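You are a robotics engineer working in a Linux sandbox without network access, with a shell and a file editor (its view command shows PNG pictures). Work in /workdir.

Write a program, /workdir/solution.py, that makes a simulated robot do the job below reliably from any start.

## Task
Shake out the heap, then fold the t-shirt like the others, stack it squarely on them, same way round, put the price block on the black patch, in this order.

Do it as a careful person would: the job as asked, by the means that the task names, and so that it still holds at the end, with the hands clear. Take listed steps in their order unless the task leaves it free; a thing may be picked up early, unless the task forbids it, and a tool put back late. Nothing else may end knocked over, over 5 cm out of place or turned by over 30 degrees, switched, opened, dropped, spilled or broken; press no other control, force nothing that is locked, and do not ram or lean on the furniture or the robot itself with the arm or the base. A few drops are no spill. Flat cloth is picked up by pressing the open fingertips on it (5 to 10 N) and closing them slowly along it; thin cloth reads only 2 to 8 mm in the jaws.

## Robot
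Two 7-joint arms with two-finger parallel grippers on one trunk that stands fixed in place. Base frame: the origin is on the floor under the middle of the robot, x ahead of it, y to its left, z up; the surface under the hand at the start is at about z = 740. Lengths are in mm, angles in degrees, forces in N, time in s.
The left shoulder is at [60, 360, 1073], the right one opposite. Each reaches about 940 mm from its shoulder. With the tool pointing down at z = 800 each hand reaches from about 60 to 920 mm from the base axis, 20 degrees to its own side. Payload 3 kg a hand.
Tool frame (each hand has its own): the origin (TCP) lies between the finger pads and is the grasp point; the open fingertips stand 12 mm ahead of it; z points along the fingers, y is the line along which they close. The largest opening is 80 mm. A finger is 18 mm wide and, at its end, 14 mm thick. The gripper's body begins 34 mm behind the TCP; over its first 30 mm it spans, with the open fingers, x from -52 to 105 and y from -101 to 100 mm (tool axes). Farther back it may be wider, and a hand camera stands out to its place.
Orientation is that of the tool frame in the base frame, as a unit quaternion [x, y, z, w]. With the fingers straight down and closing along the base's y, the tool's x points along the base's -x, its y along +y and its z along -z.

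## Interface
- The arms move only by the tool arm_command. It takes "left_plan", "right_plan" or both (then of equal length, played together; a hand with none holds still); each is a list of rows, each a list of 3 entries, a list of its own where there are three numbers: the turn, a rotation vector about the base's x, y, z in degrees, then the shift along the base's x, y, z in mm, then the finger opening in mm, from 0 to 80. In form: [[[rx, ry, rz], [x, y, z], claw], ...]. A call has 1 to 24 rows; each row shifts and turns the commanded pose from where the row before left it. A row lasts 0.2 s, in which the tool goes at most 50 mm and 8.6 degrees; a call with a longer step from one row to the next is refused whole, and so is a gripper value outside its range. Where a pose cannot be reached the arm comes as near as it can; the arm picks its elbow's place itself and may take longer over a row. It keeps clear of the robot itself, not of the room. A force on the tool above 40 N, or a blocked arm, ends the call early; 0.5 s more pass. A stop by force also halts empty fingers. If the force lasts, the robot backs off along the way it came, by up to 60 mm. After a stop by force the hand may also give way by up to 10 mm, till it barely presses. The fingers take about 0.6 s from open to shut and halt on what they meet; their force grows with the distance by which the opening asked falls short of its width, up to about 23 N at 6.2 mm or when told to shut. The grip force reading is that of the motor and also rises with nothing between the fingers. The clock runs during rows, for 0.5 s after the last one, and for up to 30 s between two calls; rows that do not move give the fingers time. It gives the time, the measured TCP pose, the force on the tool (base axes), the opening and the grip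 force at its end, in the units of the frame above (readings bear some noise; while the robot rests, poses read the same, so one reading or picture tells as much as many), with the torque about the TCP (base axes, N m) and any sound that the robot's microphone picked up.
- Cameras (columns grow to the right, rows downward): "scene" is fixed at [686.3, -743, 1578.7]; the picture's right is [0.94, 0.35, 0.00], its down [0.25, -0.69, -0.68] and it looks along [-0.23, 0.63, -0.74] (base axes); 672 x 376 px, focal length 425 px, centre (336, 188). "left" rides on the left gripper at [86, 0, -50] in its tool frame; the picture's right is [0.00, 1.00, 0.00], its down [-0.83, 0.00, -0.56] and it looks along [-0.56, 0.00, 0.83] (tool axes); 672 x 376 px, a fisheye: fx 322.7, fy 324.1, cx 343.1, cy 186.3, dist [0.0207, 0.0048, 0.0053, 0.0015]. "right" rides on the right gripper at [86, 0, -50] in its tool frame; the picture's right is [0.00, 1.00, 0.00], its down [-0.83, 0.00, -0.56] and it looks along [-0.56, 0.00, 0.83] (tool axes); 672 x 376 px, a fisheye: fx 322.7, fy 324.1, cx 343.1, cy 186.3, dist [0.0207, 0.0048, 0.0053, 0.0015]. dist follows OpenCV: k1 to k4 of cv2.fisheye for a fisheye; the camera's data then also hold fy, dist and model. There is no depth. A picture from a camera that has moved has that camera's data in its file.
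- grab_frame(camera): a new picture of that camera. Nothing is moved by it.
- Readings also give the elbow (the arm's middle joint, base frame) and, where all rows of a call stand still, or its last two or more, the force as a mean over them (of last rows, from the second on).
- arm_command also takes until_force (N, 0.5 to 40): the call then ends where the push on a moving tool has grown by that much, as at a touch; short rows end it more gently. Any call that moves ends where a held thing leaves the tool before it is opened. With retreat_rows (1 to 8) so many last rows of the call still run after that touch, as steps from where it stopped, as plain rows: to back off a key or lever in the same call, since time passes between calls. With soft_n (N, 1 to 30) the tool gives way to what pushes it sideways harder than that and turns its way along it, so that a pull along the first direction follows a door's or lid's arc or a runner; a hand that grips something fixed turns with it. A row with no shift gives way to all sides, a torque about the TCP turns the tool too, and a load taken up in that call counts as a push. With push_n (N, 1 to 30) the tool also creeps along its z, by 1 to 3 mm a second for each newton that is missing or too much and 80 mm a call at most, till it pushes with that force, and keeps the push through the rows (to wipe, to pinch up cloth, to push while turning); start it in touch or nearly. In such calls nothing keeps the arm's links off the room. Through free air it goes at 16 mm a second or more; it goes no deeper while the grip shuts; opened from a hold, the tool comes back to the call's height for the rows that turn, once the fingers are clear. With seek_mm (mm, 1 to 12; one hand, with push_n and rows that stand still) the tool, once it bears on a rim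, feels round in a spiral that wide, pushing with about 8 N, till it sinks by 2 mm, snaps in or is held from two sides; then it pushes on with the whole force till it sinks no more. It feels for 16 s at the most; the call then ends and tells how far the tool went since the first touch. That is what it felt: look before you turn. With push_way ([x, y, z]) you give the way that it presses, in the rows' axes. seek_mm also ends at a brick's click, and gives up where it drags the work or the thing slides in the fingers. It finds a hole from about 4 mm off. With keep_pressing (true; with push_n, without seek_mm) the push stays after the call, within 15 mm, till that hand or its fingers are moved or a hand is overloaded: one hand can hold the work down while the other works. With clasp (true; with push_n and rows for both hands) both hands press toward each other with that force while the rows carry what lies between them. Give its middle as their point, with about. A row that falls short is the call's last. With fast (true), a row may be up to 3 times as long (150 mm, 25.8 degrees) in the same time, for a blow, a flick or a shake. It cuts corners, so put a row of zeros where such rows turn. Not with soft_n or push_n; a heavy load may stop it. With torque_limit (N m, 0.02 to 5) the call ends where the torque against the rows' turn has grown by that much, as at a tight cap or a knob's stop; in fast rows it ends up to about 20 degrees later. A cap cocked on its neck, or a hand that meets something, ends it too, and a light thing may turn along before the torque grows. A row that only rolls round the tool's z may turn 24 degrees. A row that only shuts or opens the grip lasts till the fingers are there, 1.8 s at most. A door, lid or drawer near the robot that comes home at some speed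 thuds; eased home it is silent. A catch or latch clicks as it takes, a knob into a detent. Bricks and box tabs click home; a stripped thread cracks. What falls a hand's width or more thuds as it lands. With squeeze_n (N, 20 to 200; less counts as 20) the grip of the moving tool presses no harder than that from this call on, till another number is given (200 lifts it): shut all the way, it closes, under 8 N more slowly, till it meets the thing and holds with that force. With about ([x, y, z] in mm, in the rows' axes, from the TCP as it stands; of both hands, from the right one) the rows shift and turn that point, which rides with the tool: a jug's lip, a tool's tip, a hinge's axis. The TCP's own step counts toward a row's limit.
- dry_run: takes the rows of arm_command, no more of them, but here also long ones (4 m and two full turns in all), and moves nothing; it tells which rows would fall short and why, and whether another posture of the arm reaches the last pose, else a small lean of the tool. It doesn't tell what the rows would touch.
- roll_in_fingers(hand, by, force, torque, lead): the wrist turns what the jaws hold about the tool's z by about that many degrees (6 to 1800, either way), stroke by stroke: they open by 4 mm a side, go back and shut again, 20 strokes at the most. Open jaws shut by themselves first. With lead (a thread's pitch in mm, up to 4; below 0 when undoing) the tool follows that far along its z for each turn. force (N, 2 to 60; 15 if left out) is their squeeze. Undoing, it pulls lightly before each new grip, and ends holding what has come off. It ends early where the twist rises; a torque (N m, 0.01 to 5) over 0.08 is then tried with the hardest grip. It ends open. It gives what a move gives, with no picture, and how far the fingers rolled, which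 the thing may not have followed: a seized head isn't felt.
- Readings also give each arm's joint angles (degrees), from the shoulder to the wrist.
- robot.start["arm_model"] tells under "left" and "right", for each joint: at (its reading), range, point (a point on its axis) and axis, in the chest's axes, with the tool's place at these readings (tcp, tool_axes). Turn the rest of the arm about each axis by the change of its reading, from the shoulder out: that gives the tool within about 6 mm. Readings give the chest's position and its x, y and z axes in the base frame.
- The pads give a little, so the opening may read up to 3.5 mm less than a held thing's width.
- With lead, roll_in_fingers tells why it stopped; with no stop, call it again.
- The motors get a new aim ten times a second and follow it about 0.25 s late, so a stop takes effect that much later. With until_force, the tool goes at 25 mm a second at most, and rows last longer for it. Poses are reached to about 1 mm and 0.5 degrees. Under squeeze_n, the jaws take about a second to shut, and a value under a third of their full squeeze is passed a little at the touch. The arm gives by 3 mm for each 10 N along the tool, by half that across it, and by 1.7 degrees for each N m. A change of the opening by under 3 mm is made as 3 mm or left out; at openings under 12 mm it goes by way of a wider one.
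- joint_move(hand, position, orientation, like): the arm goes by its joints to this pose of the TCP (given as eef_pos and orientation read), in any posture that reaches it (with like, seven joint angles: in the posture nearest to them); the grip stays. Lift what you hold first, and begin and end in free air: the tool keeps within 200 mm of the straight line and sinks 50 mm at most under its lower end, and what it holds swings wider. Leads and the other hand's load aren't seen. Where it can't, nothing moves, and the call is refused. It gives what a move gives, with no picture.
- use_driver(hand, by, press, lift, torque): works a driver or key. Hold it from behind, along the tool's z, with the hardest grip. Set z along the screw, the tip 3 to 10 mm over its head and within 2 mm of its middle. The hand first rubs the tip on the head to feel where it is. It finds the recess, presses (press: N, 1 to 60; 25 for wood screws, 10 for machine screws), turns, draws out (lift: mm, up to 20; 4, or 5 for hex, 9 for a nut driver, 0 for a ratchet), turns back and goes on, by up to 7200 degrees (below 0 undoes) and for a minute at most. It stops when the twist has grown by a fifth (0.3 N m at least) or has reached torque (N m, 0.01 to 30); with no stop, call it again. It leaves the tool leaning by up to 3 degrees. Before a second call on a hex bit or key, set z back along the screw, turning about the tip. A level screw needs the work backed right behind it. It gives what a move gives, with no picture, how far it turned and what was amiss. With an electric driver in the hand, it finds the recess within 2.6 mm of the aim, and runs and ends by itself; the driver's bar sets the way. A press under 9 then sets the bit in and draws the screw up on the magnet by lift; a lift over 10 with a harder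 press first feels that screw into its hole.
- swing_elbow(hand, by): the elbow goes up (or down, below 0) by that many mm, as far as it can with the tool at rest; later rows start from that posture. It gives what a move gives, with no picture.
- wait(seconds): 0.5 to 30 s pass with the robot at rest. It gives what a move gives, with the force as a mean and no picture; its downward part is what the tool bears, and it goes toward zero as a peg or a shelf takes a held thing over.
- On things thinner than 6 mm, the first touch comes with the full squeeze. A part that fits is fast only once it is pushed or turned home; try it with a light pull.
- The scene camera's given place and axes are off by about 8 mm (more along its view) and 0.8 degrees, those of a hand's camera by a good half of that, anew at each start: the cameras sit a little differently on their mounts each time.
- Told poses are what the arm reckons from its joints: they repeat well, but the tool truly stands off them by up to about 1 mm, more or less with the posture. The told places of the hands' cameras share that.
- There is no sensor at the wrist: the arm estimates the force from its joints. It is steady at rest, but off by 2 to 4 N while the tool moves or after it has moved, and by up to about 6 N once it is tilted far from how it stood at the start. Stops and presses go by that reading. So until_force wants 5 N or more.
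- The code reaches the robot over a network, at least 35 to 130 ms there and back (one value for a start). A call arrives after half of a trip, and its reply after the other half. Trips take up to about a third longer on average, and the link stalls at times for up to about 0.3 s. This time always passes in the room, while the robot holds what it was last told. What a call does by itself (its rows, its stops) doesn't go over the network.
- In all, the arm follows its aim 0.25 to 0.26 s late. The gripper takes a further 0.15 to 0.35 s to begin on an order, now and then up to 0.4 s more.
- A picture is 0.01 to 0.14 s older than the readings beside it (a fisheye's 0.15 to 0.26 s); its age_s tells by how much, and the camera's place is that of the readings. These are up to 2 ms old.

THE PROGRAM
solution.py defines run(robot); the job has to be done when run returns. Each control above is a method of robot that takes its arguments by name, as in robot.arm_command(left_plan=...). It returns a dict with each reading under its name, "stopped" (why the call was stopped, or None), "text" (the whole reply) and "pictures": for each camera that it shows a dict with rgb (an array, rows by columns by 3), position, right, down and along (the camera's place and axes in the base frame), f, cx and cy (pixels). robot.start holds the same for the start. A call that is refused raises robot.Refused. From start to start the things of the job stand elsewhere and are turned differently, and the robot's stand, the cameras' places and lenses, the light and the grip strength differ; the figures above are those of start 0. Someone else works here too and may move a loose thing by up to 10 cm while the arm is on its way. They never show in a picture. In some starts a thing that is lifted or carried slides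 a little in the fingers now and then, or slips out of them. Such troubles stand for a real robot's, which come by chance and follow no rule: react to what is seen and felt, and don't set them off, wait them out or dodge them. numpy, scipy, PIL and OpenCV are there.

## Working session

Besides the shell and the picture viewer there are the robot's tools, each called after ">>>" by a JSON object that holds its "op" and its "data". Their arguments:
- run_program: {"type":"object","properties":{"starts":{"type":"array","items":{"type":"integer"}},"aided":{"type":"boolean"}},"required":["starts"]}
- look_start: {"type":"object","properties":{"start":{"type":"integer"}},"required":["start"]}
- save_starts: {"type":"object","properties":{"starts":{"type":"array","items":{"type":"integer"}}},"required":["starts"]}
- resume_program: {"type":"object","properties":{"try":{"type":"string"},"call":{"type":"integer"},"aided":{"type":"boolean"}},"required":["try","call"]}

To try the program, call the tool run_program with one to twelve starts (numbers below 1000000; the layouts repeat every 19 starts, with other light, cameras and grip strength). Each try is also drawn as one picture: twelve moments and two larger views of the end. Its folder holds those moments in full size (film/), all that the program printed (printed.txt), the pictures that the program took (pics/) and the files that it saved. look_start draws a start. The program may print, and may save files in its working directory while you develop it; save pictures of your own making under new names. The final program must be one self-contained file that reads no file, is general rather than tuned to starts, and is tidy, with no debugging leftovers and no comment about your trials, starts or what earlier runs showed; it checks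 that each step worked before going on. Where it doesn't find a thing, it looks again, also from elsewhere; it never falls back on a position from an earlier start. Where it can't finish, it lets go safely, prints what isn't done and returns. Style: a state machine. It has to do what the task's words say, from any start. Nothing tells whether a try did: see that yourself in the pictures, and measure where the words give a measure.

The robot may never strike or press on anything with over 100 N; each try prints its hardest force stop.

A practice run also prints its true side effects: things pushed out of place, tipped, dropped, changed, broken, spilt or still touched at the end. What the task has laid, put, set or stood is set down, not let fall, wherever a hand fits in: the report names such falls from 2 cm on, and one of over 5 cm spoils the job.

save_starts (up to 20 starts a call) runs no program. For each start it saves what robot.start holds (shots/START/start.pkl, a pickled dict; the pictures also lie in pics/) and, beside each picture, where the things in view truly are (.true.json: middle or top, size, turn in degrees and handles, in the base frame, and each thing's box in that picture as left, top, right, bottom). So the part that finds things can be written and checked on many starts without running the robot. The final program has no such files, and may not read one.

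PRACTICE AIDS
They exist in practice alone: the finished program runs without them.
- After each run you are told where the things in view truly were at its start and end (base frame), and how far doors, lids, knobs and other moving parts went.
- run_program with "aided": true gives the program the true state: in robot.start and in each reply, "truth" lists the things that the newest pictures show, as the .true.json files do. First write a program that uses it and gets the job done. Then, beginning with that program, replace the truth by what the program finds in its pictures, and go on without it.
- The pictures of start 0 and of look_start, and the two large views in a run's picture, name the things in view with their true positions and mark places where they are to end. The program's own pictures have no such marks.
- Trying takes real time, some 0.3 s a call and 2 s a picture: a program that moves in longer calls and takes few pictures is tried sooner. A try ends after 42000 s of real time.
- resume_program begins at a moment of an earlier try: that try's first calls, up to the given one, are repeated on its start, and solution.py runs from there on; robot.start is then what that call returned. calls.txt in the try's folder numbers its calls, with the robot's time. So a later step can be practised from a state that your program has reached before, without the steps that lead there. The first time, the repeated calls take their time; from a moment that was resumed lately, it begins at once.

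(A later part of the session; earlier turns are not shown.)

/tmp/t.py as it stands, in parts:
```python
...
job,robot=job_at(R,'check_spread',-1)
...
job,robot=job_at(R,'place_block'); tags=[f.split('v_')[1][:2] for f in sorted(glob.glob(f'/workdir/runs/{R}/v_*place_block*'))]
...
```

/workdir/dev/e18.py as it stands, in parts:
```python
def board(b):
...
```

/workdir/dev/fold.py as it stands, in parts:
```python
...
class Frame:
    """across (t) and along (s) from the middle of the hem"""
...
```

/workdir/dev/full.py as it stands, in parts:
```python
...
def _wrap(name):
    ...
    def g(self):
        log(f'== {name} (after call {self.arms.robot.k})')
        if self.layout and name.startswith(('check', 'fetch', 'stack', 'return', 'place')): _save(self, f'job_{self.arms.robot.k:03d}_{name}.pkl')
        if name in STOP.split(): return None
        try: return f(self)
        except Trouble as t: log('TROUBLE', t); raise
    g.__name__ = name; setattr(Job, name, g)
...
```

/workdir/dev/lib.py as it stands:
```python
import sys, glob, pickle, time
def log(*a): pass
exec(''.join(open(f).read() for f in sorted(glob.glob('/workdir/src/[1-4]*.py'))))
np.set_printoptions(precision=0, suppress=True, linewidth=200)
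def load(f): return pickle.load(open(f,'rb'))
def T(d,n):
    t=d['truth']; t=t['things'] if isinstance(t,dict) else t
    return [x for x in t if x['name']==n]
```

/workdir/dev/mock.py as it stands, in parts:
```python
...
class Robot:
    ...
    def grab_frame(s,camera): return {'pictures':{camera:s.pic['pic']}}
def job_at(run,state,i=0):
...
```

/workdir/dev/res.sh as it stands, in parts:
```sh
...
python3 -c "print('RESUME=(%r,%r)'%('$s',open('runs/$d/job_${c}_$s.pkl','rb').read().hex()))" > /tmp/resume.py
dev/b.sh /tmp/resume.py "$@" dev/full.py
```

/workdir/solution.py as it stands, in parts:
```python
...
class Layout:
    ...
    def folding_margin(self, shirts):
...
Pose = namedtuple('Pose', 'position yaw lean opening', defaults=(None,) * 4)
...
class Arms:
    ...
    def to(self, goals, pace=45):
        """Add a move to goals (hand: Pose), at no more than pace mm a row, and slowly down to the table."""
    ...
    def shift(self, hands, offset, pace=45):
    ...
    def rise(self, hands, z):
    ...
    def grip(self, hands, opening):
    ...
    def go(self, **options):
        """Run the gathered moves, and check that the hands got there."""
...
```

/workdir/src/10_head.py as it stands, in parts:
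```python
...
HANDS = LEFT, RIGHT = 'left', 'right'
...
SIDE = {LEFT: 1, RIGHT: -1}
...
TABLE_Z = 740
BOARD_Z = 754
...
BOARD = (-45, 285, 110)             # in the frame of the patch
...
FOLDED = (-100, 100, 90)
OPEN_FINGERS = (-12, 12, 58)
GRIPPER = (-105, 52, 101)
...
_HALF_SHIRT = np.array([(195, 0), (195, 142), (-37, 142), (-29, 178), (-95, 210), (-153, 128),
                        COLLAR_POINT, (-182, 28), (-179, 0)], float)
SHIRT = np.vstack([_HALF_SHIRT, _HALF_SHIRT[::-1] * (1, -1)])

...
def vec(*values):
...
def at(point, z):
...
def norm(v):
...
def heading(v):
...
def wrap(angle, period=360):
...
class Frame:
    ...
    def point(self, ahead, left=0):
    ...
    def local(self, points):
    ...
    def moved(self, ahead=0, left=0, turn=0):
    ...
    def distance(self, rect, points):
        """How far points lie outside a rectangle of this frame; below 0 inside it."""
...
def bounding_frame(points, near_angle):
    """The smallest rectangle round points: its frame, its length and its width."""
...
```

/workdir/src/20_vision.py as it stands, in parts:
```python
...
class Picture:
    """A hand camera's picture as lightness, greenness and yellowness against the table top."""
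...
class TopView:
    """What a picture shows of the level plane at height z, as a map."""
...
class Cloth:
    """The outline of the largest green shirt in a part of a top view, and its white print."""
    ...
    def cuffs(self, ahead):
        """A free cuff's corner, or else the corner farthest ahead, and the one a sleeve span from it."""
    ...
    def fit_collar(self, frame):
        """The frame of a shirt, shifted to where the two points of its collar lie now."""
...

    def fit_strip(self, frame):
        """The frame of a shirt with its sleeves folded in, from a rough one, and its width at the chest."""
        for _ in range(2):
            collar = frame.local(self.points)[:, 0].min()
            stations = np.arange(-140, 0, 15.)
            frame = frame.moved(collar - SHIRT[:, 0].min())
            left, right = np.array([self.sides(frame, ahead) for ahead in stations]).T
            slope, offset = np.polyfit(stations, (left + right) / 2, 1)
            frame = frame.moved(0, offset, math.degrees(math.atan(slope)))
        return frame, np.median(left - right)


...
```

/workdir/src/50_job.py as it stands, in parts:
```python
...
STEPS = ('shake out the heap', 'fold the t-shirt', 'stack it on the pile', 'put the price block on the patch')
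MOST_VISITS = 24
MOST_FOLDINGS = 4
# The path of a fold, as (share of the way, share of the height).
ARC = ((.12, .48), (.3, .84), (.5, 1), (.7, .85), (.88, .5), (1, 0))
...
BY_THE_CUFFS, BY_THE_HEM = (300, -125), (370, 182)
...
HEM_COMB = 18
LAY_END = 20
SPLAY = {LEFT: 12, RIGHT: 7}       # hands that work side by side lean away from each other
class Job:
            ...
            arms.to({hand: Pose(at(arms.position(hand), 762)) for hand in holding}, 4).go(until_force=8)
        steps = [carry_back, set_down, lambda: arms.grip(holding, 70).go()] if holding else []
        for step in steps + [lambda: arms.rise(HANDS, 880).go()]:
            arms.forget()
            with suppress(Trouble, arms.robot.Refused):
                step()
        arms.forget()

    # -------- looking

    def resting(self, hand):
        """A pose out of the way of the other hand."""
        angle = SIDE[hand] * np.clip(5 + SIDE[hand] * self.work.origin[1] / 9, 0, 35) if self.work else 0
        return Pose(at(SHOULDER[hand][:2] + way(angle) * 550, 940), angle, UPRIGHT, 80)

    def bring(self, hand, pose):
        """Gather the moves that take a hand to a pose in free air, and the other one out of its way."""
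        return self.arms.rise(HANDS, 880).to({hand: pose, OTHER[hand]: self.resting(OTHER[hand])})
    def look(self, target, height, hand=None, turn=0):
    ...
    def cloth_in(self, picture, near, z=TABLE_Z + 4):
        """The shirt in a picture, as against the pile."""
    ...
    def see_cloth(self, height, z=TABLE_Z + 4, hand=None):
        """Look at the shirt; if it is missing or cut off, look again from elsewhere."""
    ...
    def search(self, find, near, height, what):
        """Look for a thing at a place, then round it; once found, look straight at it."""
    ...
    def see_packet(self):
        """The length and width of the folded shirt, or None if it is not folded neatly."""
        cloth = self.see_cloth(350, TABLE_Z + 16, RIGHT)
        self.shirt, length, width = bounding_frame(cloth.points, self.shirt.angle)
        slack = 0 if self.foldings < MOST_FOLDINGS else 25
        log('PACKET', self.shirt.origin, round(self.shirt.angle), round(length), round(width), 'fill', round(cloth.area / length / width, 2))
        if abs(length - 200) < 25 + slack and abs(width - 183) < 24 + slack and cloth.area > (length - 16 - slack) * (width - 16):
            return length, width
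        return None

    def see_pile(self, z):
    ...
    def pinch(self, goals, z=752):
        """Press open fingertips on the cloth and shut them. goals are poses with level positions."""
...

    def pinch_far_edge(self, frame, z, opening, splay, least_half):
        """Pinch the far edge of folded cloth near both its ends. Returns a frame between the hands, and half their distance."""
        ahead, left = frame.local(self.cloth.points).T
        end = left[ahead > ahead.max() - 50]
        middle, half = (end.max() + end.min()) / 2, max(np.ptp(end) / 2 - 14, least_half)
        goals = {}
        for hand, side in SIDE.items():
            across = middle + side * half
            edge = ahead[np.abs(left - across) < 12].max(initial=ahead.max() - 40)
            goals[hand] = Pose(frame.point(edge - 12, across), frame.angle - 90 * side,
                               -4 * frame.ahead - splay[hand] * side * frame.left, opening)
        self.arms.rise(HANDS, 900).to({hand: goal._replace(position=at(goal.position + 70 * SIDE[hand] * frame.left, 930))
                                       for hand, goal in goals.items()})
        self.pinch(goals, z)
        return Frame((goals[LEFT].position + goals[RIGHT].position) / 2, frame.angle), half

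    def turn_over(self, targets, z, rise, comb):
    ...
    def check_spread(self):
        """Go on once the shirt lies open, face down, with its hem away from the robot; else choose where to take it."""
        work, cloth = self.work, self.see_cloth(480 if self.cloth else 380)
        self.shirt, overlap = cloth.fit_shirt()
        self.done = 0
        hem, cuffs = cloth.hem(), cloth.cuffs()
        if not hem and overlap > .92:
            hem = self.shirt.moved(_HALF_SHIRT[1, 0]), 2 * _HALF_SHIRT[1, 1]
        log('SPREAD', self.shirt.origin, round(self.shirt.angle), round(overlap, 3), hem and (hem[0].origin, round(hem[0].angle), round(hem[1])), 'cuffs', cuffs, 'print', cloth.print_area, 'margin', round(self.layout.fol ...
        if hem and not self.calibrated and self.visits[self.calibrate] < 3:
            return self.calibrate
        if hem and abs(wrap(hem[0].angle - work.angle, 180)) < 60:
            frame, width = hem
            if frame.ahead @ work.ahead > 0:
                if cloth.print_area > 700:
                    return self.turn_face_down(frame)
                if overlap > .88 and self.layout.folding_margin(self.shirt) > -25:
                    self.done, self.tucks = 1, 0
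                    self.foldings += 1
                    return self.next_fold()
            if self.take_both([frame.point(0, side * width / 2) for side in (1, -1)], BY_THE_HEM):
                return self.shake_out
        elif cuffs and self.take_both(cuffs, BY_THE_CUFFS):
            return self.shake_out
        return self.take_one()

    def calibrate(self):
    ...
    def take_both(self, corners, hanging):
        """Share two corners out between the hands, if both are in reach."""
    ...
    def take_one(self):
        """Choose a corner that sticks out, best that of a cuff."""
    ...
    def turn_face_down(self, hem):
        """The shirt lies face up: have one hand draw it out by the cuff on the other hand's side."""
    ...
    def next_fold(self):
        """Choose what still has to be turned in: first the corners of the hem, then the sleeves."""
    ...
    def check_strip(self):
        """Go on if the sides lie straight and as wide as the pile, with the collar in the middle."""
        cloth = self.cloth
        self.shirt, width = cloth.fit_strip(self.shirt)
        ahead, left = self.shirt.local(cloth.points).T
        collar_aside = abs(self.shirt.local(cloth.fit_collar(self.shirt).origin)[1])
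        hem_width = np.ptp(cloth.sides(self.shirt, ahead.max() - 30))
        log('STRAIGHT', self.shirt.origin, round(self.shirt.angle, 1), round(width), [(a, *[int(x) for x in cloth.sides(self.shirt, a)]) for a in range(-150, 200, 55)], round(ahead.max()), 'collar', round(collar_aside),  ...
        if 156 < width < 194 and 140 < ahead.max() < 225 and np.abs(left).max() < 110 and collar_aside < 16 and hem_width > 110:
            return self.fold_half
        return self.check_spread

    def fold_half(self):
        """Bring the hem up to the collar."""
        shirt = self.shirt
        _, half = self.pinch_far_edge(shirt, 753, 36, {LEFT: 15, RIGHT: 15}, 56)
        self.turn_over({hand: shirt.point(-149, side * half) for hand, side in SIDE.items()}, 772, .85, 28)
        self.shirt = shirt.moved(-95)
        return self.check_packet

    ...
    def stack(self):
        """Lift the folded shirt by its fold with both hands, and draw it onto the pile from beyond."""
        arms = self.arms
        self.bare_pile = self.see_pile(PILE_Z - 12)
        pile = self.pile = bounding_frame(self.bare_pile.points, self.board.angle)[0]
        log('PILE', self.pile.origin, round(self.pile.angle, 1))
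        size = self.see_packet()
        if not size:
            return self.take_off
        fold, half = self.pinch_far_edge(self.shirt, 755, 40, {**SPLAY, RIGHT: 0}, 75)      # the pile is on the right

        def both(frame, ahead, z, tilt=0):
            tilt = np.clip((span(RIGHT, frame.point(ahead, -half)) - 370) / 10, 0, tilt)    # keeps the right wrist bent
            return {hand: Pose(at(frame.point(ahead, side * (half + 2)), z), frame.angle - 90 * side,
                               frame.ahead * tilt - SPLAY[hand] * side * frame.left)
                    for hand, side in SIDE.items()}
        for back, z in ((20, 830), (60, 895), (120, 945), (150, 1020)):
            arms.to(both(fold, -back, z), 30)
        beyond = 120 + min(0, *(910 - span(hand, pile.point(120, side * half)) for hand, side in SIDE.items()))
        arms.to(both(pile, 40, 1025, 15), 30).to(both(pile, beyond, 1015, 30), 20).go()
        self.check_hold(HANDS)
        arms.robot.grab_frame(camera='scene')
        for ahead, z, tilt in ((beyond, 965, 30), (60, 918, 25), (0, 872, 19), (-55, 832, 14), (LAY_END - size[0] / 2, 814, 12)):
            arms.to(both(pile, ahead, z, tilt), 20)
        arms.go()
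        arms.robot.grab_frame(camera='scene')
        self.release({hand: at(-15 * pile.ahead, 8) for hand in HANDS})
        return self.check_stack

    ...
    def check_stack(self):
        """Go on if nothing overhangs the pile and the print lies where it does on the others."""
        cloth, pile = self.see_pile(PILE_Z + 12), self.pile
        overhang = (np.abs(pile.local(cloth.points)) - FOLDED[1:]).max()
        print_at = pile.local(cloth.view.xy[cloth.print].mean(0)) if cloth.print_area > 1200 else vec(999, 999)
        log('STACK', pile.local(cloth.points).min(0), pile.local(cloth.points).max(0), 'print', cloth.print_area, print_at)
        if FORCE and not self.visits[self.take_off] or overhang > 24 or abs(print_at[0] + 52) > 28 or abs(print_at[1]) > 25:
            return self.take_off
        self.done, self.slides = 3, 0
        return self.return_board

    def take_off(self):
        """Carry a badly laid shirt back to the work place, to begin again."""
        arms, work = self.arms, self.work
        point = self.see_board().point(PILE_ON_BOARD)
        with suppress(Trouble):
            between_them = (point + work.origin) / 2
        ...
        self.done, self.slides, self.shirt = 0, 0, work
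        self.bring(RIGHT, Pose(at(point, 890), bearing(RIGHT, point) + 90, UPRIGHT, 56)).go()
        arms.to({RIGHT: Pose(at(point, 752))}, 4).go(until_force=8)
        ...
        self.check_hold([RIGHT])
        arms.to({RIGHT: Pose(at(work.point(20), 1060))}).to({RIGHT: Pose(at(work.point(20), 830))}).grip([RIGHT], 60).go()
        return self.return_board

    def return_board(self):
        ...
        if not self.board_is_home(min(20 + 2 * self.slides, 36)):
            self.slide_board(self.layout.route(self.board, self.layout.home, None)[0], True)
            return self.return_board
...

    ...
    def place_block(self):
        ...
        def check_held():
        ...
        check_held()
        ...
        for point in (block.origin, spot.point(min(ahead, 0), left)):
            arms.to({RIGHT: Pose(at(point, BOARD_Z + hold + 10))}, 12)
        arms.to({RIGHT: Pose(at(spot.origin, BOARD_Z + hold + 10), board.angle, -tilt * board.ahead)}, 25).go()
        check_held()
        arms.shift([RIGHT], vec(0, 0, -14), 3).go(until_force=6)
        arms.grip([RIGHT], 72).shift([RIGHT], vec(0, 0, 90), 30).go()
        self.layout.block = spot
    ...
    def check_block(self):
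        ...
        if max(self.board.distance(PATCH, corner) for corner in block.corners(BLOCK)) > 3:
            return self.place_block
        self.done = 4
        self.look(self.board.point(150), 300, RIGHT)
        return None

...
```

View /tmp/a.png

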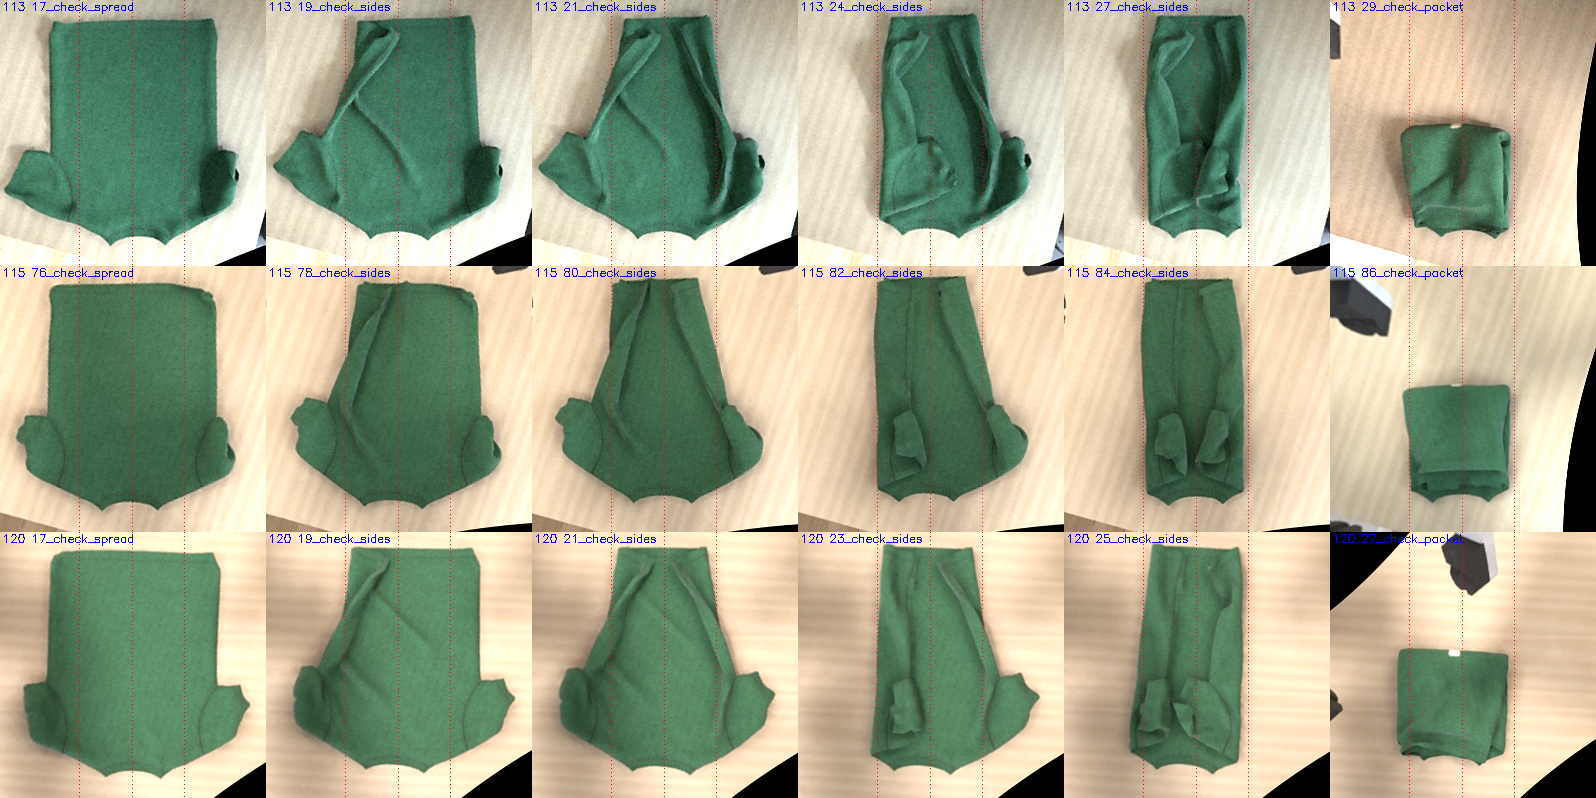

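```bash
cd /workdir && cat > dev/ck.py <<'EOF'
#!/usr/bin/env python3
"""ck.py RUN... : collar seen on packet and on stack against truth"""
exec(open('/workdir/dev/lib.py').read())
import re
def neck(self, frame):
    ahead, left = frame.local(self.points).T
    stations = np.arange(-100, 101, 2)
    outline = np.array([ahead[np.abs(left - s) < 1.6].min(initial=ahead.min() + 50) for s in stations])
    def fit(shift):
        near = np.abs(stations - shift) <= 66
        x = stations[near] - shift
        r = outline[near] - np.interp(np.abs(x), *_HALF_SHIRT[:4:-1, ::-1].T)
        line = np.polyfit(x, r, 1)
        return np.abs(r - np.polyval(line, x)).mean(), line[1] + _HALF_SHIRT[-1, 0], shift
    b = min(fit(s) for s in range(-34, 35))
    return frame.point(*b[1:]), b[0]
X=[]
for run in sys.argv[1:]:
  for d in sorted(glob.glob(f'/workdir/runs/{run}*'),key=lambda d:int(d.split('start')[1])):
    L=open(d+'/log.txt').read(); i=L.rfind('== stack')
    if i<0 or '== check_stack' not in L[i:]: continue
    m=re.findall(r'(?:STRAIGHT|STRIP) \[ *(-?\d+)\. +(-?\d+)\.\] (\S+)',L[:i])[-1]; S=Frame(vec(*m[:2]),float(m[2]))
    tags=re.findall(r'pic (\S+_stack) right',L[i:]); D=load(f'{d}/v_{tags[1]}.pkl'); P=Picture(D['pic'],D['mount'])
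    view=TopView(P,S.point(-95),756); c=Cloth(view,norm(view.xy-S.point(-95))<150)
    view=TopView(P,S.point(-95),744); c0=Cloth(view,norm(view.xy-S.point(-95))<150)
    K,l,w=bounding_frame(c.points,S.angle); t=T(D,'green t-shirt')[0]
    h=re.findall(r'stack/pinch_far_edge/pinch \|l \[(-?\d+),(-?\d+),\d+\].*\|r \[(-?\d+),(-?\d+),\d+\]',L[i:])[-1]; h=vec(*h).reshape(2,2); H=Frame(h.mean(0),heading(h[0]-h[1])-90)
    wd=re.findall(r'\] stack \|l .*? w([\d.]+) .*\|r .*? w([\d.]+) ',L[i:])[0]
    col=H.local(c0.fit_collar(K.moved(195-l/2)).point(-195)); n=H.local(np.array(t['neck'][:2])); n1,e1=neck(c0,K)
    hem=H.local(np.array(t['own_corners'])[:2,:2]).mean(0)
    m=re.search(r'PILE \[ *(-?\d+)\. +(-?\d+)\.\] (\S+)',L[i:]); Pi=Frame(vec(m[1],m[2]),float(m[3]))
    E=load(sorted(glob.glob(d+'/v_*check_stack.pkl'))[-1]); fin=Pi.local(np.array(T(E,'green t-shirt')[0]['neck'][:2]))
    v=TopView(Picture(E['pic'],E['mount']),Pi.origin,805,220); s=Cloth(v,Pi.distance(FOLDED,v.xy)<60); n2,e2=neck(s,Pi.moved(turn=180))
    print(d[-8:],f'packet: old {col[1]:5.1f} new {H.local(n1)[1]:5.1f} ({e1:.1f}) true {n[1]:5.1f} hem {hem[1]:5.1f} com {H.local(c.centre)[1]:4.1f} fill {c.area/l/w:.2f} w {wd} | stack: new {Pi.local(n2)} ({e2:.1f}) true {fin}')
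EOF
python3 dev/ck.py 047 048
```

```text
_start96 packet: old   8.6 new   7.9 (1.7) true   9.1 hem -12.9 com -1.8 fill 0.89 w ('6.9', '5.6') | stack: new [76. 17.] (2.4) true [90. 19.]
_start98 packet: old  -5.3 new  -1.7 (3.3) true  -1.2 hem  -8.4 com -5.6 fill 0.88 w ('6.5', '6.5') | stack: new [64. 23.] (2.2) true [79. 21.]
start100 packet: old   2.3 new  -2.1 (1.8) true  -5.0 hem  -5.4 com -2.1 fill 0.90 w ('6.6', '5.9') | stack: new [78. -5.] (1.5) true [89. -4.]
start101 packet: old  -2.2 new  -1.6 (2.0) true  -1.7 hem   1.9 com -2.7 fill 0.92 w ('7.0', '6.6') | stack: new [83.  3.] (2.5) true [92.  4.]
start103 packet: old   1.2 new   3.8 (2.4) true   0.1 hem  -1.2 com -4.1 fill 0.88 w ('6.0', '6.0') | stack: new [74. -7.] (1.9) true [86. -7.]
start105 packet: old  -6.0 new  -4.9 (2.3) true  -0.7 hem -31.1 com -7.2 fill 0.86 w ('5.7', '5.5') | stack: new [87.  1.] (4.3) true [102.   7.]
start106 packet: old   2.5 new   2.6 (2.8) true   2.9 hem   3.0 com  1.0 fill 0.90 w ('6.4', '6.4') | stack: new [86. 10.] (3.5) true [98.  6.]
start107 packet: old  -5.1 new  -5.3 (3.0) true  -4.7 hem  -6.4 com -1.8 fill 0.92 w ('5.8', '6.6') | stack: new [88. -7.] (3.9) true [100.  -9.]
start108 packet: old  -0.5 new  -1.9 (2.2) true  -0.8 hem  -2.9 com -0.9 fill 0.91 w ('7.5', '6.8') | stack: new [76.  9.] (2.3) true [88.  9.]
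start109 packet: old  -1.5 new  -2.6 (1.8) true  -2.0 hem   9.5 com  2.1 fill 0.91 w ('7.0', '6.6') | stack: new [79. -1.] (2.0) true [88.  0.]
start110 packet: old   5.4 new   2.7 (1.8) true   4.8 hem -14.7 com -4.0 fill 0.89 w ('5.2', '6.0') | stack: new [83. -7.] (1.6) true [100.  -5.]
start111 packet: old  -7.3 new  -7.5 (2.5) true  -7.3 hem  -8.9 com  1.3 fill 0.91 w ('6.5', '5.8') | stack: new [88. -5.] (2.9) true [96. -5.]
start112 packet: old   3.1 new   4.6 (2.4) true   4.9 hem -15.8 com -2.5 fill 0.90 w ('6.7', '6.7') | stack: new [79. 12.] (2.6) true [96. 11.]
start113 packet: old -18.6 new -18.3 (2.5) true -23.2 hem -18.0 com -6.6 fill 0.87 w ('7.2', '6.1') | stack: new [76.  3.] (2.5) true [93.  3.]
start114 packet: old   2.3 new   1.6 (1.9) true  -1.3 hem  -4.2 com  0.5 fill 0.90 w ('7.0', '7.0') | stack: new [78. -7.] (2.2) true [84. -4.]
start115 packet: old   5.0 new   4.6 (2.0) true   7.9 hem  -2.2 com -1.2 fill 0.90 w ('6.5', '5.7') | stack: new [72. 19.] (2.6) true [88. 18.]
start116 packet: old   5.6 new  -0.7 (4.8) true   4.9 hem  -5.7 com -0.2 fill 0.93 w ('7.2', '6.4') | stack: new [82.  8.] (3.3) true [92.  5.]
start117 packet: old  -2.7 new  -2.8 (1.9) true  -1.9 hem   0.8 com -4.1 fill 0.89 w ('5.1', '5.9') | stack: new [76.  2.] (2.4) true [94.  1.]
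start118 packet: old  -4.1 new  -3.7 (1.9) true  -1.8 hem  -2.2 com -1.3 fill 0.90 w ('6.6', '6.2') | stack: new [84. -7.] (3.1) true [100.  -6.]
start119 packet: old   3.6 new   5.6 (1.4) true   5.7 hem  -7.3 com -3.0 fill 0.88 w ('5.4', '6.6') | stack: new [82. 17.] (2.6) true [95. 13.]
start120 packet: old  10.6 new  -5.0 (2.3) true  -6.1 hem  -1.8 com -2.6 fill 0.92 w ('6.0', '7.6') | stack: new [ 80. -23.] (2.6) true [ 89. -22.]
start121 packet: old   1.5 new   1.5 (1.9) true  -1.0 hem -18.5 com -0.8 fill 0.93 w ('7.3', '6.3') | stack: new [82.  9.] (2.4) true [89.  7.]
start122 packet: old  -2.0 new  -1.0 (2.1) true  -1.3 hem  -0.5 com -5.6 fill 0.89 w ('6.0', '5.5') | stack: new [82. -8.] (2.7) true [ 94. -11.]
start123 packet: old   0.3 new  -0.8 (2.1) true   0.8 hem  -6.6 com -5.7 fill 0.86 w ('4.8', '5.2') | stack: new [81.  0.] (2.5) true [94. -3.]
```

```bash
cd /workdir && cp -r src dev/src_048 && python3 - <<'EOF'
import re
def sub(f, a, b, n=1):
    s=open(f).read(); assert s.count(a)==n, (f, a, s.count(a)); open(f,'w').write(s.replace(a,b))
V='src/20_vision.py'; J='src/50_job.py'
sub(V, '''    def fit_strip(self, frame):''', '''    def neck(self, frame):
        """The middle of the neck opening of a folded shirt, whose frame heads away from it."""
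        ahead, left = frame.local(self.points).T
        stations = np.arange(-100, 101, 2)
        outline = np.array([ahead[np.abs(left - station) < 1.6].min(initial=ahead.min() + 50) for station in stations])

        def fit(middle):
            near = np.abs(stations - middle) <= 66
            across = stations[near] - middle
            rest = outline[near] - np.interp(np.abs(across), _NECK_LINE[:, 1], _NECK_LINE[:, 0] - _NECK_LINE[0, 0])
            line = np.polyfit(across, rest, 1)
            return np.abs(rest - np.polyval(line, across)).mean(), line[1], middle
        return frame.point(*min(fit(middle) for middle in range(-34, 35))[1:])

    def fit_strip(self, frame):''')
sub('src/10_head.py', '''SHIRT = np.vstack([_HALF''', '''_NECK_LINE = _HALF_SHIRT[:4:-1]
SHIRT = np.vstack([_HALF''')
sub(J, '''MOST_VISITS = 24
MOST_FOLDINGS = 4
''', '''MOST_VISITS = 40
''')
sub(J, 'LAY_END = 20', 'LAY_END = 24')
sub(J, '''    # -------- looking
''', '''    def slack(self):
        """By how much the checks of the fold are eased, once it has been tried several times."""
        return np.clip(5 * (self.foldings - 2), 0, 10)

    # -------- looking
''')
sub(J, '''        """The length and width of the folded shirt, or None if it is not folded neatly."""
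        cloth = self.see_cloth(350, TABLE_Z + 16, RIGHT)
        self.shirt, length, width = bounding_frame(cloth.points, self.shirt.angle)
        slack = 0 if self.foldings < MOST_FOLDINGS else 25
        log('PACKET', self.shirt.origin, round(self.shirt.angle), round(length), round(width), 'fill', round(cloth.area / length / width, 2))
        if abs(length - 200) < 25 + slack and abs(width - 183) < 24 + slack and cloth.area > (length - 16 - slack) * (width - 16):
            return length, width
        return None
''', '''        """The length of the folded shirt and the place of its neck, or None if it is not folded neatly."""
        cloth, slack = self.see_cloth(350, TABLE_Z + 16, RIGHT), self.slack() + (4 if self.done == 2 else 0)
        self.shirt, length, width = bounding_frame(cloth.points, self.shirt.angle)
        neck = self.cloth_in(self.picture, self.shirt.origin).neck(self.shirt)
        log('PACKET', self.shirt.origin, round(self.shirt.angle), round(length), round(width), 'fill', round(cloth.area / length / width, 2), 'neck', self.shirt.local(neck))
        in_size = abs(length - 200) < 23 + slack and abs(width - 183) < 22 + slack
        square = cloth.area > (length - 16 - slack) * (width - 16) and abs(self.shirt.local(neck)[1]) < 13 + slack
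        return (length, neck) if in_size and square else None
''')
sub(J, '''    def pinch_far_edge(self, frame, z, opening, splay, least_half):
        """Pinch the far edge of folded cloth near both its ends. Returns a frame between the hands, and half their distance."""
        ahead, left = frame.local(self.cloth.points).T
        end = left[ahead > ahead.max() - 50]
        middle, half = (end.max() + end.min()) / 2, max(np.ptp(end) / 2 - 14, least_half)
        goals = {}
        for hand, side in SIDE.items():
            across = middle + side * half
            edge = ahead[np.abs(left - across) < 12].max(initial=ahead.max() - 40)
            goals[hand] = Pose(frame.point(edge - 12, across), frame.angle - 90 * side,
                               -4 * frame.ahead - splay[hand] * side * frame.left, opening)
        self.arms.rise(HANDS, 900).to({hand: goal._replace(position=at(goal.position + 70 * SIDE[hand] * frame.left, 930))
                                       for hand, goal in goals.items()})
        self.pinch(goals, z)
        return Frame((goals[LEFT].position + goals[RIGHT].position) / 2, frame.angle), half
''', '''    def far_ends(self, least_apart):
        """For each hand, a point just inside its end of the far edge of the folded shirt."""
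        ahead, left = self.shirt.local(self.cloth.points).T
        end, points = left[ahead > ahead.max() - 50], {}
        for hand, side in SIDE.items():
            across = (end.max() + end.min() + side * max(np.ptp(end) - 28, least_apart)) / 2
            edge = ahead[np.abs(left - across) < 12].max(initial=ahead.max() - 40)
            points[hand] = self.shirt.point(edge - 12, across)
        return points

    def pinch_side_by_side(self, points, z, opening, splay):
        """Pinch the far edge of the folded shirt with both hands."""
        shirt = self.shirt
        goals = {hand: Pose(points[hand], shirt.angle - 90 * side, -4 * shirt.ahead - splay[hand] * side * shirt.left, opening)
                 for hand, side in SIDE.items()}
        self.arms.rise(HANDS, 900).to({hand: goal._replace(position=at(goal.position + 70 * SIDE[hand] * shirt.left, 930))
                                       for hand, goal in goals.items()})
        self.pinch(goals, z)
''')
sub(J, '''        hem, cuffs = cloth.hem(), cloth.cuffs()
''', '''        hem, cuffs = cloth.hem(), cloth.cuffs(work.ahead)
''')
sub(J, '''        if hem and abs(wrap(hem[0].angle - work.angle, 180)) < 60:
            frame, width = hem
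            if frame.ahead @ work.ahead > 0:
                if cloth.print_area > 700:
                    return self.turn_face_down(frame)
                if overlap > .88 and self.layout.folding_margin(self.shirt) > -25:
                    self.done, self.tucks = 1, 0
                    self.foldings += 1
                    return self.next_fold()
            if self.take_both([frame.point(0, side * width / 2) for side in (1, -1)], BY_THE_HEM):
                return self.shake_out
        elif cuffs and self.take_both(cuffs, BY_THE_CUFFS):
            return self.shake_out
        return self.take_one()
''', '''        hem_away = hem[0].ahead @ work.ahead if hem else 0
        if hem_away > .5:
            if cloth.print_area > 700:
                return self.turn_face_down(hem[0])
            if overlap > .88 and self.layout.folding_margin(self.shirt) > -25:
                self.done, self.tucks = 1, 0
                self.foldings += 1
                return self.next_fold()
        elif cuffs and self.take_both(cuffs, BY_THE_CUFFS):
            return self.shake_out
        if abs(hem_away) > .5 and self.take_both([hem[0].point(0, side * hem[1] / 2) for side in (1, -1)], BY_THE_HEM):
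            return self.shake_out
        return self.take_one()
''')
sub(J, '''        if 156 < width < 194 and 140 < ahead.max() < 225 and np.abs(left).max() < 110 and collar_aside < 16 and hem_width > 110:
            return self.fold_half
        return self.check_spread
''', '''        in_size = abs(width - 177) < 16 + self.slack() and 140 < ahead.max() < 225
        straight = np.abs(left).max() < 110 and hem_width > 110 and collar_aside < 14 + self.slack()
        return self.fold_half if in_size and straight else self.check_spread
''')
sub(J, '''        shirt = self.shirt
        _, half = self.pinch_far_edge(shirt, 753, 36, {LEFT: 15, RIGHT: 15}, 56)
''', '''        shirt, ends = self.shirt, self.far_ends(112)
        half = norm(ends[LEFT] - ends[RIGHT]) / 2
        self.pinch_side_by_side(ends, 753, 36, {LEFT: 15, RIGHT: 15})
''')
sub(J, '''        size = self.see_packet()
        if not size:
            return self.take_off
        fold, half = self.pinch_far_edge(self.shirt, 755, 40, {**SPLAY, RIGHT: 0}, 75)      # the pile is on the right
''', '''        packet = self.see_packet()
        if not packet:
            return self.take_off
        (length, neck), ends = packet, self.far_ends(150)
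        fold = Frame((ends[LEFT] + ends[RIGHT]) / 2, heading(ends[LEFT] - ends[RIGHT]) - 90)
        half, aside = norm(ends[LEFT] - fold.origin), fold.local(neck)[1]
        log('ASIDE', round(aside, 1))
        ends[RIGHT if aside > 0 else LEFT] -= min(1.3 * abs(aside), 8) * fold.ahead     # so that the neck hangs in the middle
        self.pinch_side_by_side(ends, 755, 40, {**SPLAY, RIGHT: 0})                     # the pile is on the right
''')
sub(J, '''        arms.robot.grab_frame(camera='scene')
''', '''        log(arms.robot.grab_frame(camera='scene') and '')
''', 2)
sub(J, 'LAY_END - size[0] / 2', 'LAY_END - length / 2')
sub(J, '''        """Go on if nothing overhangs the pile and the print lies where it does on the others."""
''', '''        """Go on if nothing overhangs the pile, and collar and print lie where they do on the others."""
''')
sub(J, '''        log('STACK', pile.local(cloth.points).min(0), pile.local(cloth.points).max(0), 'print', cloth.print_area, print_at)
        if FORCE and not self.visits[self.take_off] or overhang > 24 or abs(print_at[0] + 52) > 28 or abs(print_at[1]) > 25:
            return self.take_off
''', '''        neck_at = pile.local(cloth.neck(pile.moved(turn=180)))
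        log('STACK', pile.local(cloth.points).min(0), pile.local(cloth.points).max(0), 'print', cloth.print_area, print_at, 'neck', neck_at)
        if max(overhang - 3, *np.abs(print_at - PRINT_ON_PILE), *np.abs(neck_at - NECK_ON_PILE)) > 16 + self.slack():
            return self.take_off
''')
sub('src/10_head.py', '''OPEN_FINGERS =''', '''PRINT_ON_PILE, NECK_ON_PILE = (-51, 0), (84, 0)
OPEN_FINGERS =''')
sub(J, '''        arms.to({RIGHT: Pose(at(work.point(20), 1060))}).to({RIGHT: Pose(at(work.point(20), 830))}).grip([RIGHT], 60).go()
''', '''        for z in (1060, 850, 795):
            arms.to({RIGHT: Pose(at(work.point(-30, 50), z))})
        arms.grip([RIGHT], 60).go()
''')
sub(J, '''self.layout.home, None)[0], True)''', '''self.layout.home, None)[0], self.done == 3)''')
sub(J, '''            arms.to({RIGHT: Pose(at(point, BOARD_Z + hold + 10))}, 12)
        arms.to({RIGHT: Pose(at(spot.origin, BOARD_Z + hold + 10), board.angle, -tilt * board.ahead)}, 25).go()
        check_held()
        arms.shift([RIGHT], vec(0, 0, -14), 3).go(until_force=6)
''', '''            arms.to({RIGHT: Pose(at(point, BOARD_Z + hold + 22))}, 12)
        arms.to({RIGHT: Pose(at(spot.origin, BOARD_Z + hold + 22), board.angle, -tilt * board.ahead)}, 25)
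        arms.shift([RIGHT], vec(0, 0, -7)).go()
        check_held()
        arms.shift([RIGHT], vec(0, 0, -20), 3).go(until_force=7)
''')
sub(J, '''            return self.place_block
        self.done = 4
        self.look(self.board.point(150), 300, RIGHT)
''', '''            return self.place_block if self.board.distance(BOARD, block.origin) < 15 else self.return_board
        self.done = 4
        log(self.look(self.board.point(150), 300, RIGHT) and '')
''')
s=open('dev/full.py').read()
s=s.replace('''        try: return f(self)
''','''        try:
            nxt = f(self)
            return self.take_off if name == 'check_stack' and globals().get('FORCE') and not self.visits[self.take_off] else nxt
''')
open('dev/full.py','w').write(s)
EOF
cat > dev/b.sh <<'EOF'
#!/bin/bash
cd /workdir
if [ "$1" = final ]; then cat src/*.py | grep -v '^ *log(' > solution.py; else cat src/*.py dev/hook.py "$@" > solution.py; fi
python3 -m py_compile solution.py
EOF
sed -i 's/stack\/pinch_far_edge\/pinch/stack\/pinch_\\w+\/pinch/' dev/sk.py dev/ck.py
cat dev/mock.py /tmp/t.py; grep -h PACKET runs/04[78]*/log.txt | awk '{print $(NF-3),$(NF-2),$NF}' | paste - - - - - - - -
```

```text
#!/usr/bin/env python3
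"""a kinematic mock: runs the states on stored pictures, to catch slips of the pen"""
import sys,glob,pickle
def log(*a): print('   ',*a)
exec(''.join(open(f).read() for f in sorted(glob.glob('/workdir/src/*.py'))))
np.set_printoptions(precision=0, suppress=True, linewidth=200)
load=lambda f: pickle.load(open(f,'rb'))
class Robot:
    class Refused(Exception): pass
    def __init__(s): s.start=load('/workdir/shots/2/start.pkl'); s.r=dict(s.start); s.pic=None; s.held=5
    def dry_run(s,**k): return {'text':'ok'}
    def arm_command(s,**k):
        r=s.r=dict(s.r); r['stopped']=None
        for h in HANDS:
            for turn,shift,claw in k.get(h+'_plan',[]):
                r[h+'_eef_pos']=(np.array(r[h+'_eef_pos'])+shift).tolist(); r[h+'_orientation']=(Rotation.from_rotvec(turn,degrees=True)*Rotation.from_quat(r[h+'_orientation'])).as_quat().tolist(); r[h+'_width']=max(claw,s.held)
        print('      go',*[(h[0],np.round(r[h+'_eef_pos']).astype(int).tolist(),len(k[h+'_plan'])) for h in HANDS if h+'_plan' in k]); return r
    def grab_frame(s,camera): return {'pictures':{camera:s.pic['pic']}}
def job_at(run,state,i=0):
    robot=Robot(); job=Job(robot); d=load(sorted(glob.glob(f'/workdir/runs/{run}/job_*_{state}.pkl'))[i]); F=lambda k: d[k] and Frame(*d[k])
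    job.board,job.work,job.shirt,job.pile=F('board'),F('work'),F('shirt'),F('pile'); job.layout=Layout(d['edges'],F('home'),F('block')); job.calibrated=True; job.cloth=True
    return job,robot
def show(job,robot,run,tag):
    robot.pic=load(glob.glob(f'/workdir/runs/{run}/v_{tag}*.pkl')[0]); job.arms.mount_errors={h:robot.pic['mount'] for h in HANDS}
Cloth.still_shows=lambda *a: True
exec(open('/workdir/dev/mock.py').read())
R='045_start93'
job,robot=job_at(R,'check_spread',-1)
def step(s):
    print(s.__name__); n=s(); print('  ->',n and n.__name__, job.side); return n
show(job,robot,R,'19'); s=step(job.check_spread); step(s)
for t in ('22','24'):
    show(job,robot,R,t); s=step(job.check_sides); step(s)
show(job,robot,R,'26'); s=step(job.check_sides); s=step(s); s=step(s)
show(job,robot,R,'28'); print(job.see_packet())
job,robot=job_at(R,'place_block'); tags=[f.split('v_')[1][:2] for f in sorted(glob.glob(f'/workdir/runs/{R}/v_*place_block*'))]
show(job,robot,R,tags[0]); robot.held=49; step(job.place_block)
job.let_go()
tags=[f.split('v_')[1][:2] for f in sorted(glob.glob(f'/workdir/runs/{R}/v_*check_block*'))]; show(job,robot,R,tags[0]); step(job.check_block)
tags=[f.split('v_')[1][:2] for f in sorted(glob.glob(f'/workdir/runs/{R}/v_*fetch_board*'))]; job,robot=job_at(R,'fetch_board'); show(job,robot,R,tags[0]); print(job.layout.block.origin); step(job.fetch_board); print(job.layout.block.origin)
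191 188 0.9	190 188 0.9	191 186 0.92	190 186 0.93	200 194 0.89	199 193 0.89	200 189 0.86	200 189 0.87
190 184 0.9	189 184 0.9	188 170 0.92	186 170 0.93	182 170 0.91	182 168 0.93	192 180 0.91	190 181 0.91
190 185 0.89	190 185 0.89	196 185 0.91	195 185 0.91	189 184 0.89	188 183 0.89	184 187 0.88	185 186 0.88
190 181 0.9	191 182 0.9	186 183 0.86	187 185 0.86	196 187 0.9	196 185 0.9	192 176 0.9	191 175 0.89
184 176 0.94	184 176 0.94	195 192 0.89	194 193 0.89	197 186 0.9	199 187 0.89	200 199 0.88	200 200 0.88
184 184 0.93	186 180 0.93	190 182 0.91	190 184 0.91	198 189 0.88	198 188 0.88	203 192 0.86	204 192 0.86
```

```bash
cd /workdir && cat > /tmp/t.py <<'EOF'
exec(open('/workdir/dev/mock.py').read())
import re
def seq(job,robot,R,state,first=0):
    fs=sorted(glob.glob(f'/workdir/runs/{R}/v_[0-9]*_{state}.pkl')); fs=[f for f in fs if re.search(rf'v_\d+_{state}',f)][first:]; it=iter(fs)
    def g(camera):
        D=load(next(it,fs[-1])); job.arms.mount_errors={h:D['mount'] for h in HANDS}; return {'pictures':{camera:D['pic']}}
    robot.grab_frame=g
def step(s):
    print(s.__name__); n=s(); print('  ->',n and n.__name__); return n
R='048_start120'
job,robot=job_at(R,'check_sides',-1); seq(job,robot,R,'check_sides',-1); job.foldings=1; s=step(job.check_sides); s=step(s); step(s)
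job,robot=job_at(R,'stack',0); seq(job,robot,R,'stack'); step(job.stack); seq(job,robot,R,'check_stack'); s=step(job.check_stack); step(s)
job,robot=job_at(R,'place_block'); seq(job,robot,R,'place_block'); robot.held=49; step(job.place_block); seq(job,robot,R,'check_block'); step(job.check_block)
for i in range(4):
    job,robot=job_at(R,'check_spread',i); seq(job,robot,R,'check_spread',i); step(job.check_spread)
EOF
python3 /tmp/t.py 2>&1 | cut -c1-200 | grep -v "^ *$" | awk '/ go /{n++; if(n>40) next} {print}'
```

```text
check_sides
      go ('l', [609, 397, 940], 10) ('r', [557, -3, 1128], 10)
    SIDES [16. 19.] [(-150, 111, -71), (-95, 111, -74), (-40, 101, -74), (15, 98, -77), (70, 92, -75), (125, 84, -77), (180, 77, -72)]
  -> check_strip
check_strip
    STRAIGHT [565.   1.] -4.7 180 [(-150, 91, -92), (-95, 91, -91), (-40, 87, -88), (15, 88, -86), (70, 85, -79), (125, 83, -76), (180, 80, -66)] 189 collar 5 hem 153
  -> fold_half
fold_half
      go ('l', [743, 55, 866], 17) ('r', [737, -75, 866], 17)
      go ('l', [743, 55, 756], 11) ('r', [737, -75, 756], 11)
      go ('l', [422, 78, 772], 19) ('r', [411, -51, 772], 19)
      go ('l', [394, 80, 842], 6) ('r', [384, -49, 842], 6)
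  -> check_packet
stack
      go ('l', [609, 397, 940], 8) ('r', [608, -235, 1036], 8)
    PILE [ 582. -244.] 0.0
      go ('l', [609, 397, 940], 7) ('r', [501, 30, 1006], 7)
    PACKET [479.  10.] -1 186 180 fill 0.93 neck [-80.   0.]
    ASIDE -4.6
      go ('l', [555, 84, 868], 16) ('r', [553, -68, 867], 16)
      go ('l', [555, 84, 758], 11) ('r', [553, -68, 757], 11)
      go ('l', [622, -166, 1025], 24) ('r', [622, -322, 1025], 24)
      go ('l', [702, -166, 1015], 5) ('r', [702, -322, 1015], 5)
      go ('l', [513, -166, 814], 17) ('r', [513, -322, 814], 17)
      go ('l', [498, -166, 892], 5) ('r', [498, -322, 892], 5)
  -> check_stack
check_stack
      go ('l', [609, 397, 940], 13) ('r', [608, -235, 1036], 13)
    STACK [ -99. -105.] [99. 87.] print 3552 [-59.  -5.] neck [ 80. -23.]
  -> take_off
take_off
      go ('l', [609, 397, 940], 3) ('r', [482, -233, 1036], 3)
      go ('l', [609, 397, 940], 5) ('r', [577, -118, 1176], 5)
      go ('l', [609, 397, 940], 11) ('r', [583, -240, 890], 11)
      go ('r', [583, -240, 795], 24)
      go ('r', [583, -240, 752], 11)
      go ('r', [583, -240, 752], 3)
      go ('r', [583, -240, 1060], 7)
      go ('r', [510, 40, 795], 18)
  -> return_board
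place_block
      go ('l', [609, 397, 940], 8) ('r', [335, -217, 936], 8)
      go ('r', [305, -233, 890], 5)
      go ('r', [305, -233, 810], 2)
      go ('r', [305, -233, 760], 10)
      go ('r', [305, -233, 760], 1)
      go ('r', [344, -416, 789], 13)
      go ('r', [344, -416, 769], 7)
      go ('r', [344, -416, 859], 4)
  -> check_block
check_block
      go ('l', [609, 397, 940], 4) ('r', [377, -423, 936], 4)
    BLOCK [-6. -0.] 89
      go ('l', [609, 397, 940], 4) ('r', [530, -439, 956], 4)
  -> None
check_spread
      go ('l', [648, 216, 1160], 6) ('r', [607, -419, 940], 6)
    SPREAD [791. 192.] -60 0.225 None cuffs None print 1580 margin -149
  -> draw_out
check_spread
      go ('l', [609, 397, 940], 10) ('r', [545, -6, 1138], 10)
    SPREAD [548.  -9.] 90 0.719 (array([688.,  12.]), 6, 277) cuffs (array([470., 184.]), array([ 416., -232.])) print 0 margin 4
  -> shake_out
check_spread
      go ('l', [609, 397, 940], 10) ('r', [553, -5, 1138], 10)
    SPREAD [548.  -7.] 90 0.712 (array([683.,  14.]), 6, 276) cuffs (array([468., 185.]), array([ 414., -231.])) print 0 margin 3
  -> shake_out
check_spread
      go ('l', [609, 397, 940], 10) ('r', [545, -6, 1138], 10)
    SPREAD [551.  -8.] 0 0.954 (array([734.,  -6.]), 3, 272) cuffs (array([510., 176.]), array([ 742., -142.])) print 0 margin 51
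  -> fold_corner
```

```bash
cd /workdir && sed -i 's/Pose(at(point, 890), bearing(RIGHT, point) + 90, UPRIGHT, 56)/Pose(at(point, 870), bearing(RIGHT, point) + 90, UPRIGHT, 56)/' src/50_job.py && cat > /tmp/stop.py <<'EOF'
def variant(robot):
    global FORCE
    FORCE = round(robot.start['right_eef_pos'][0]) % 3 == 0
    log('VARIANT', int(FORCE))
EOF
dev/b.sh /tmp/stop.py dev/full.py
```

```text
(no output)
```

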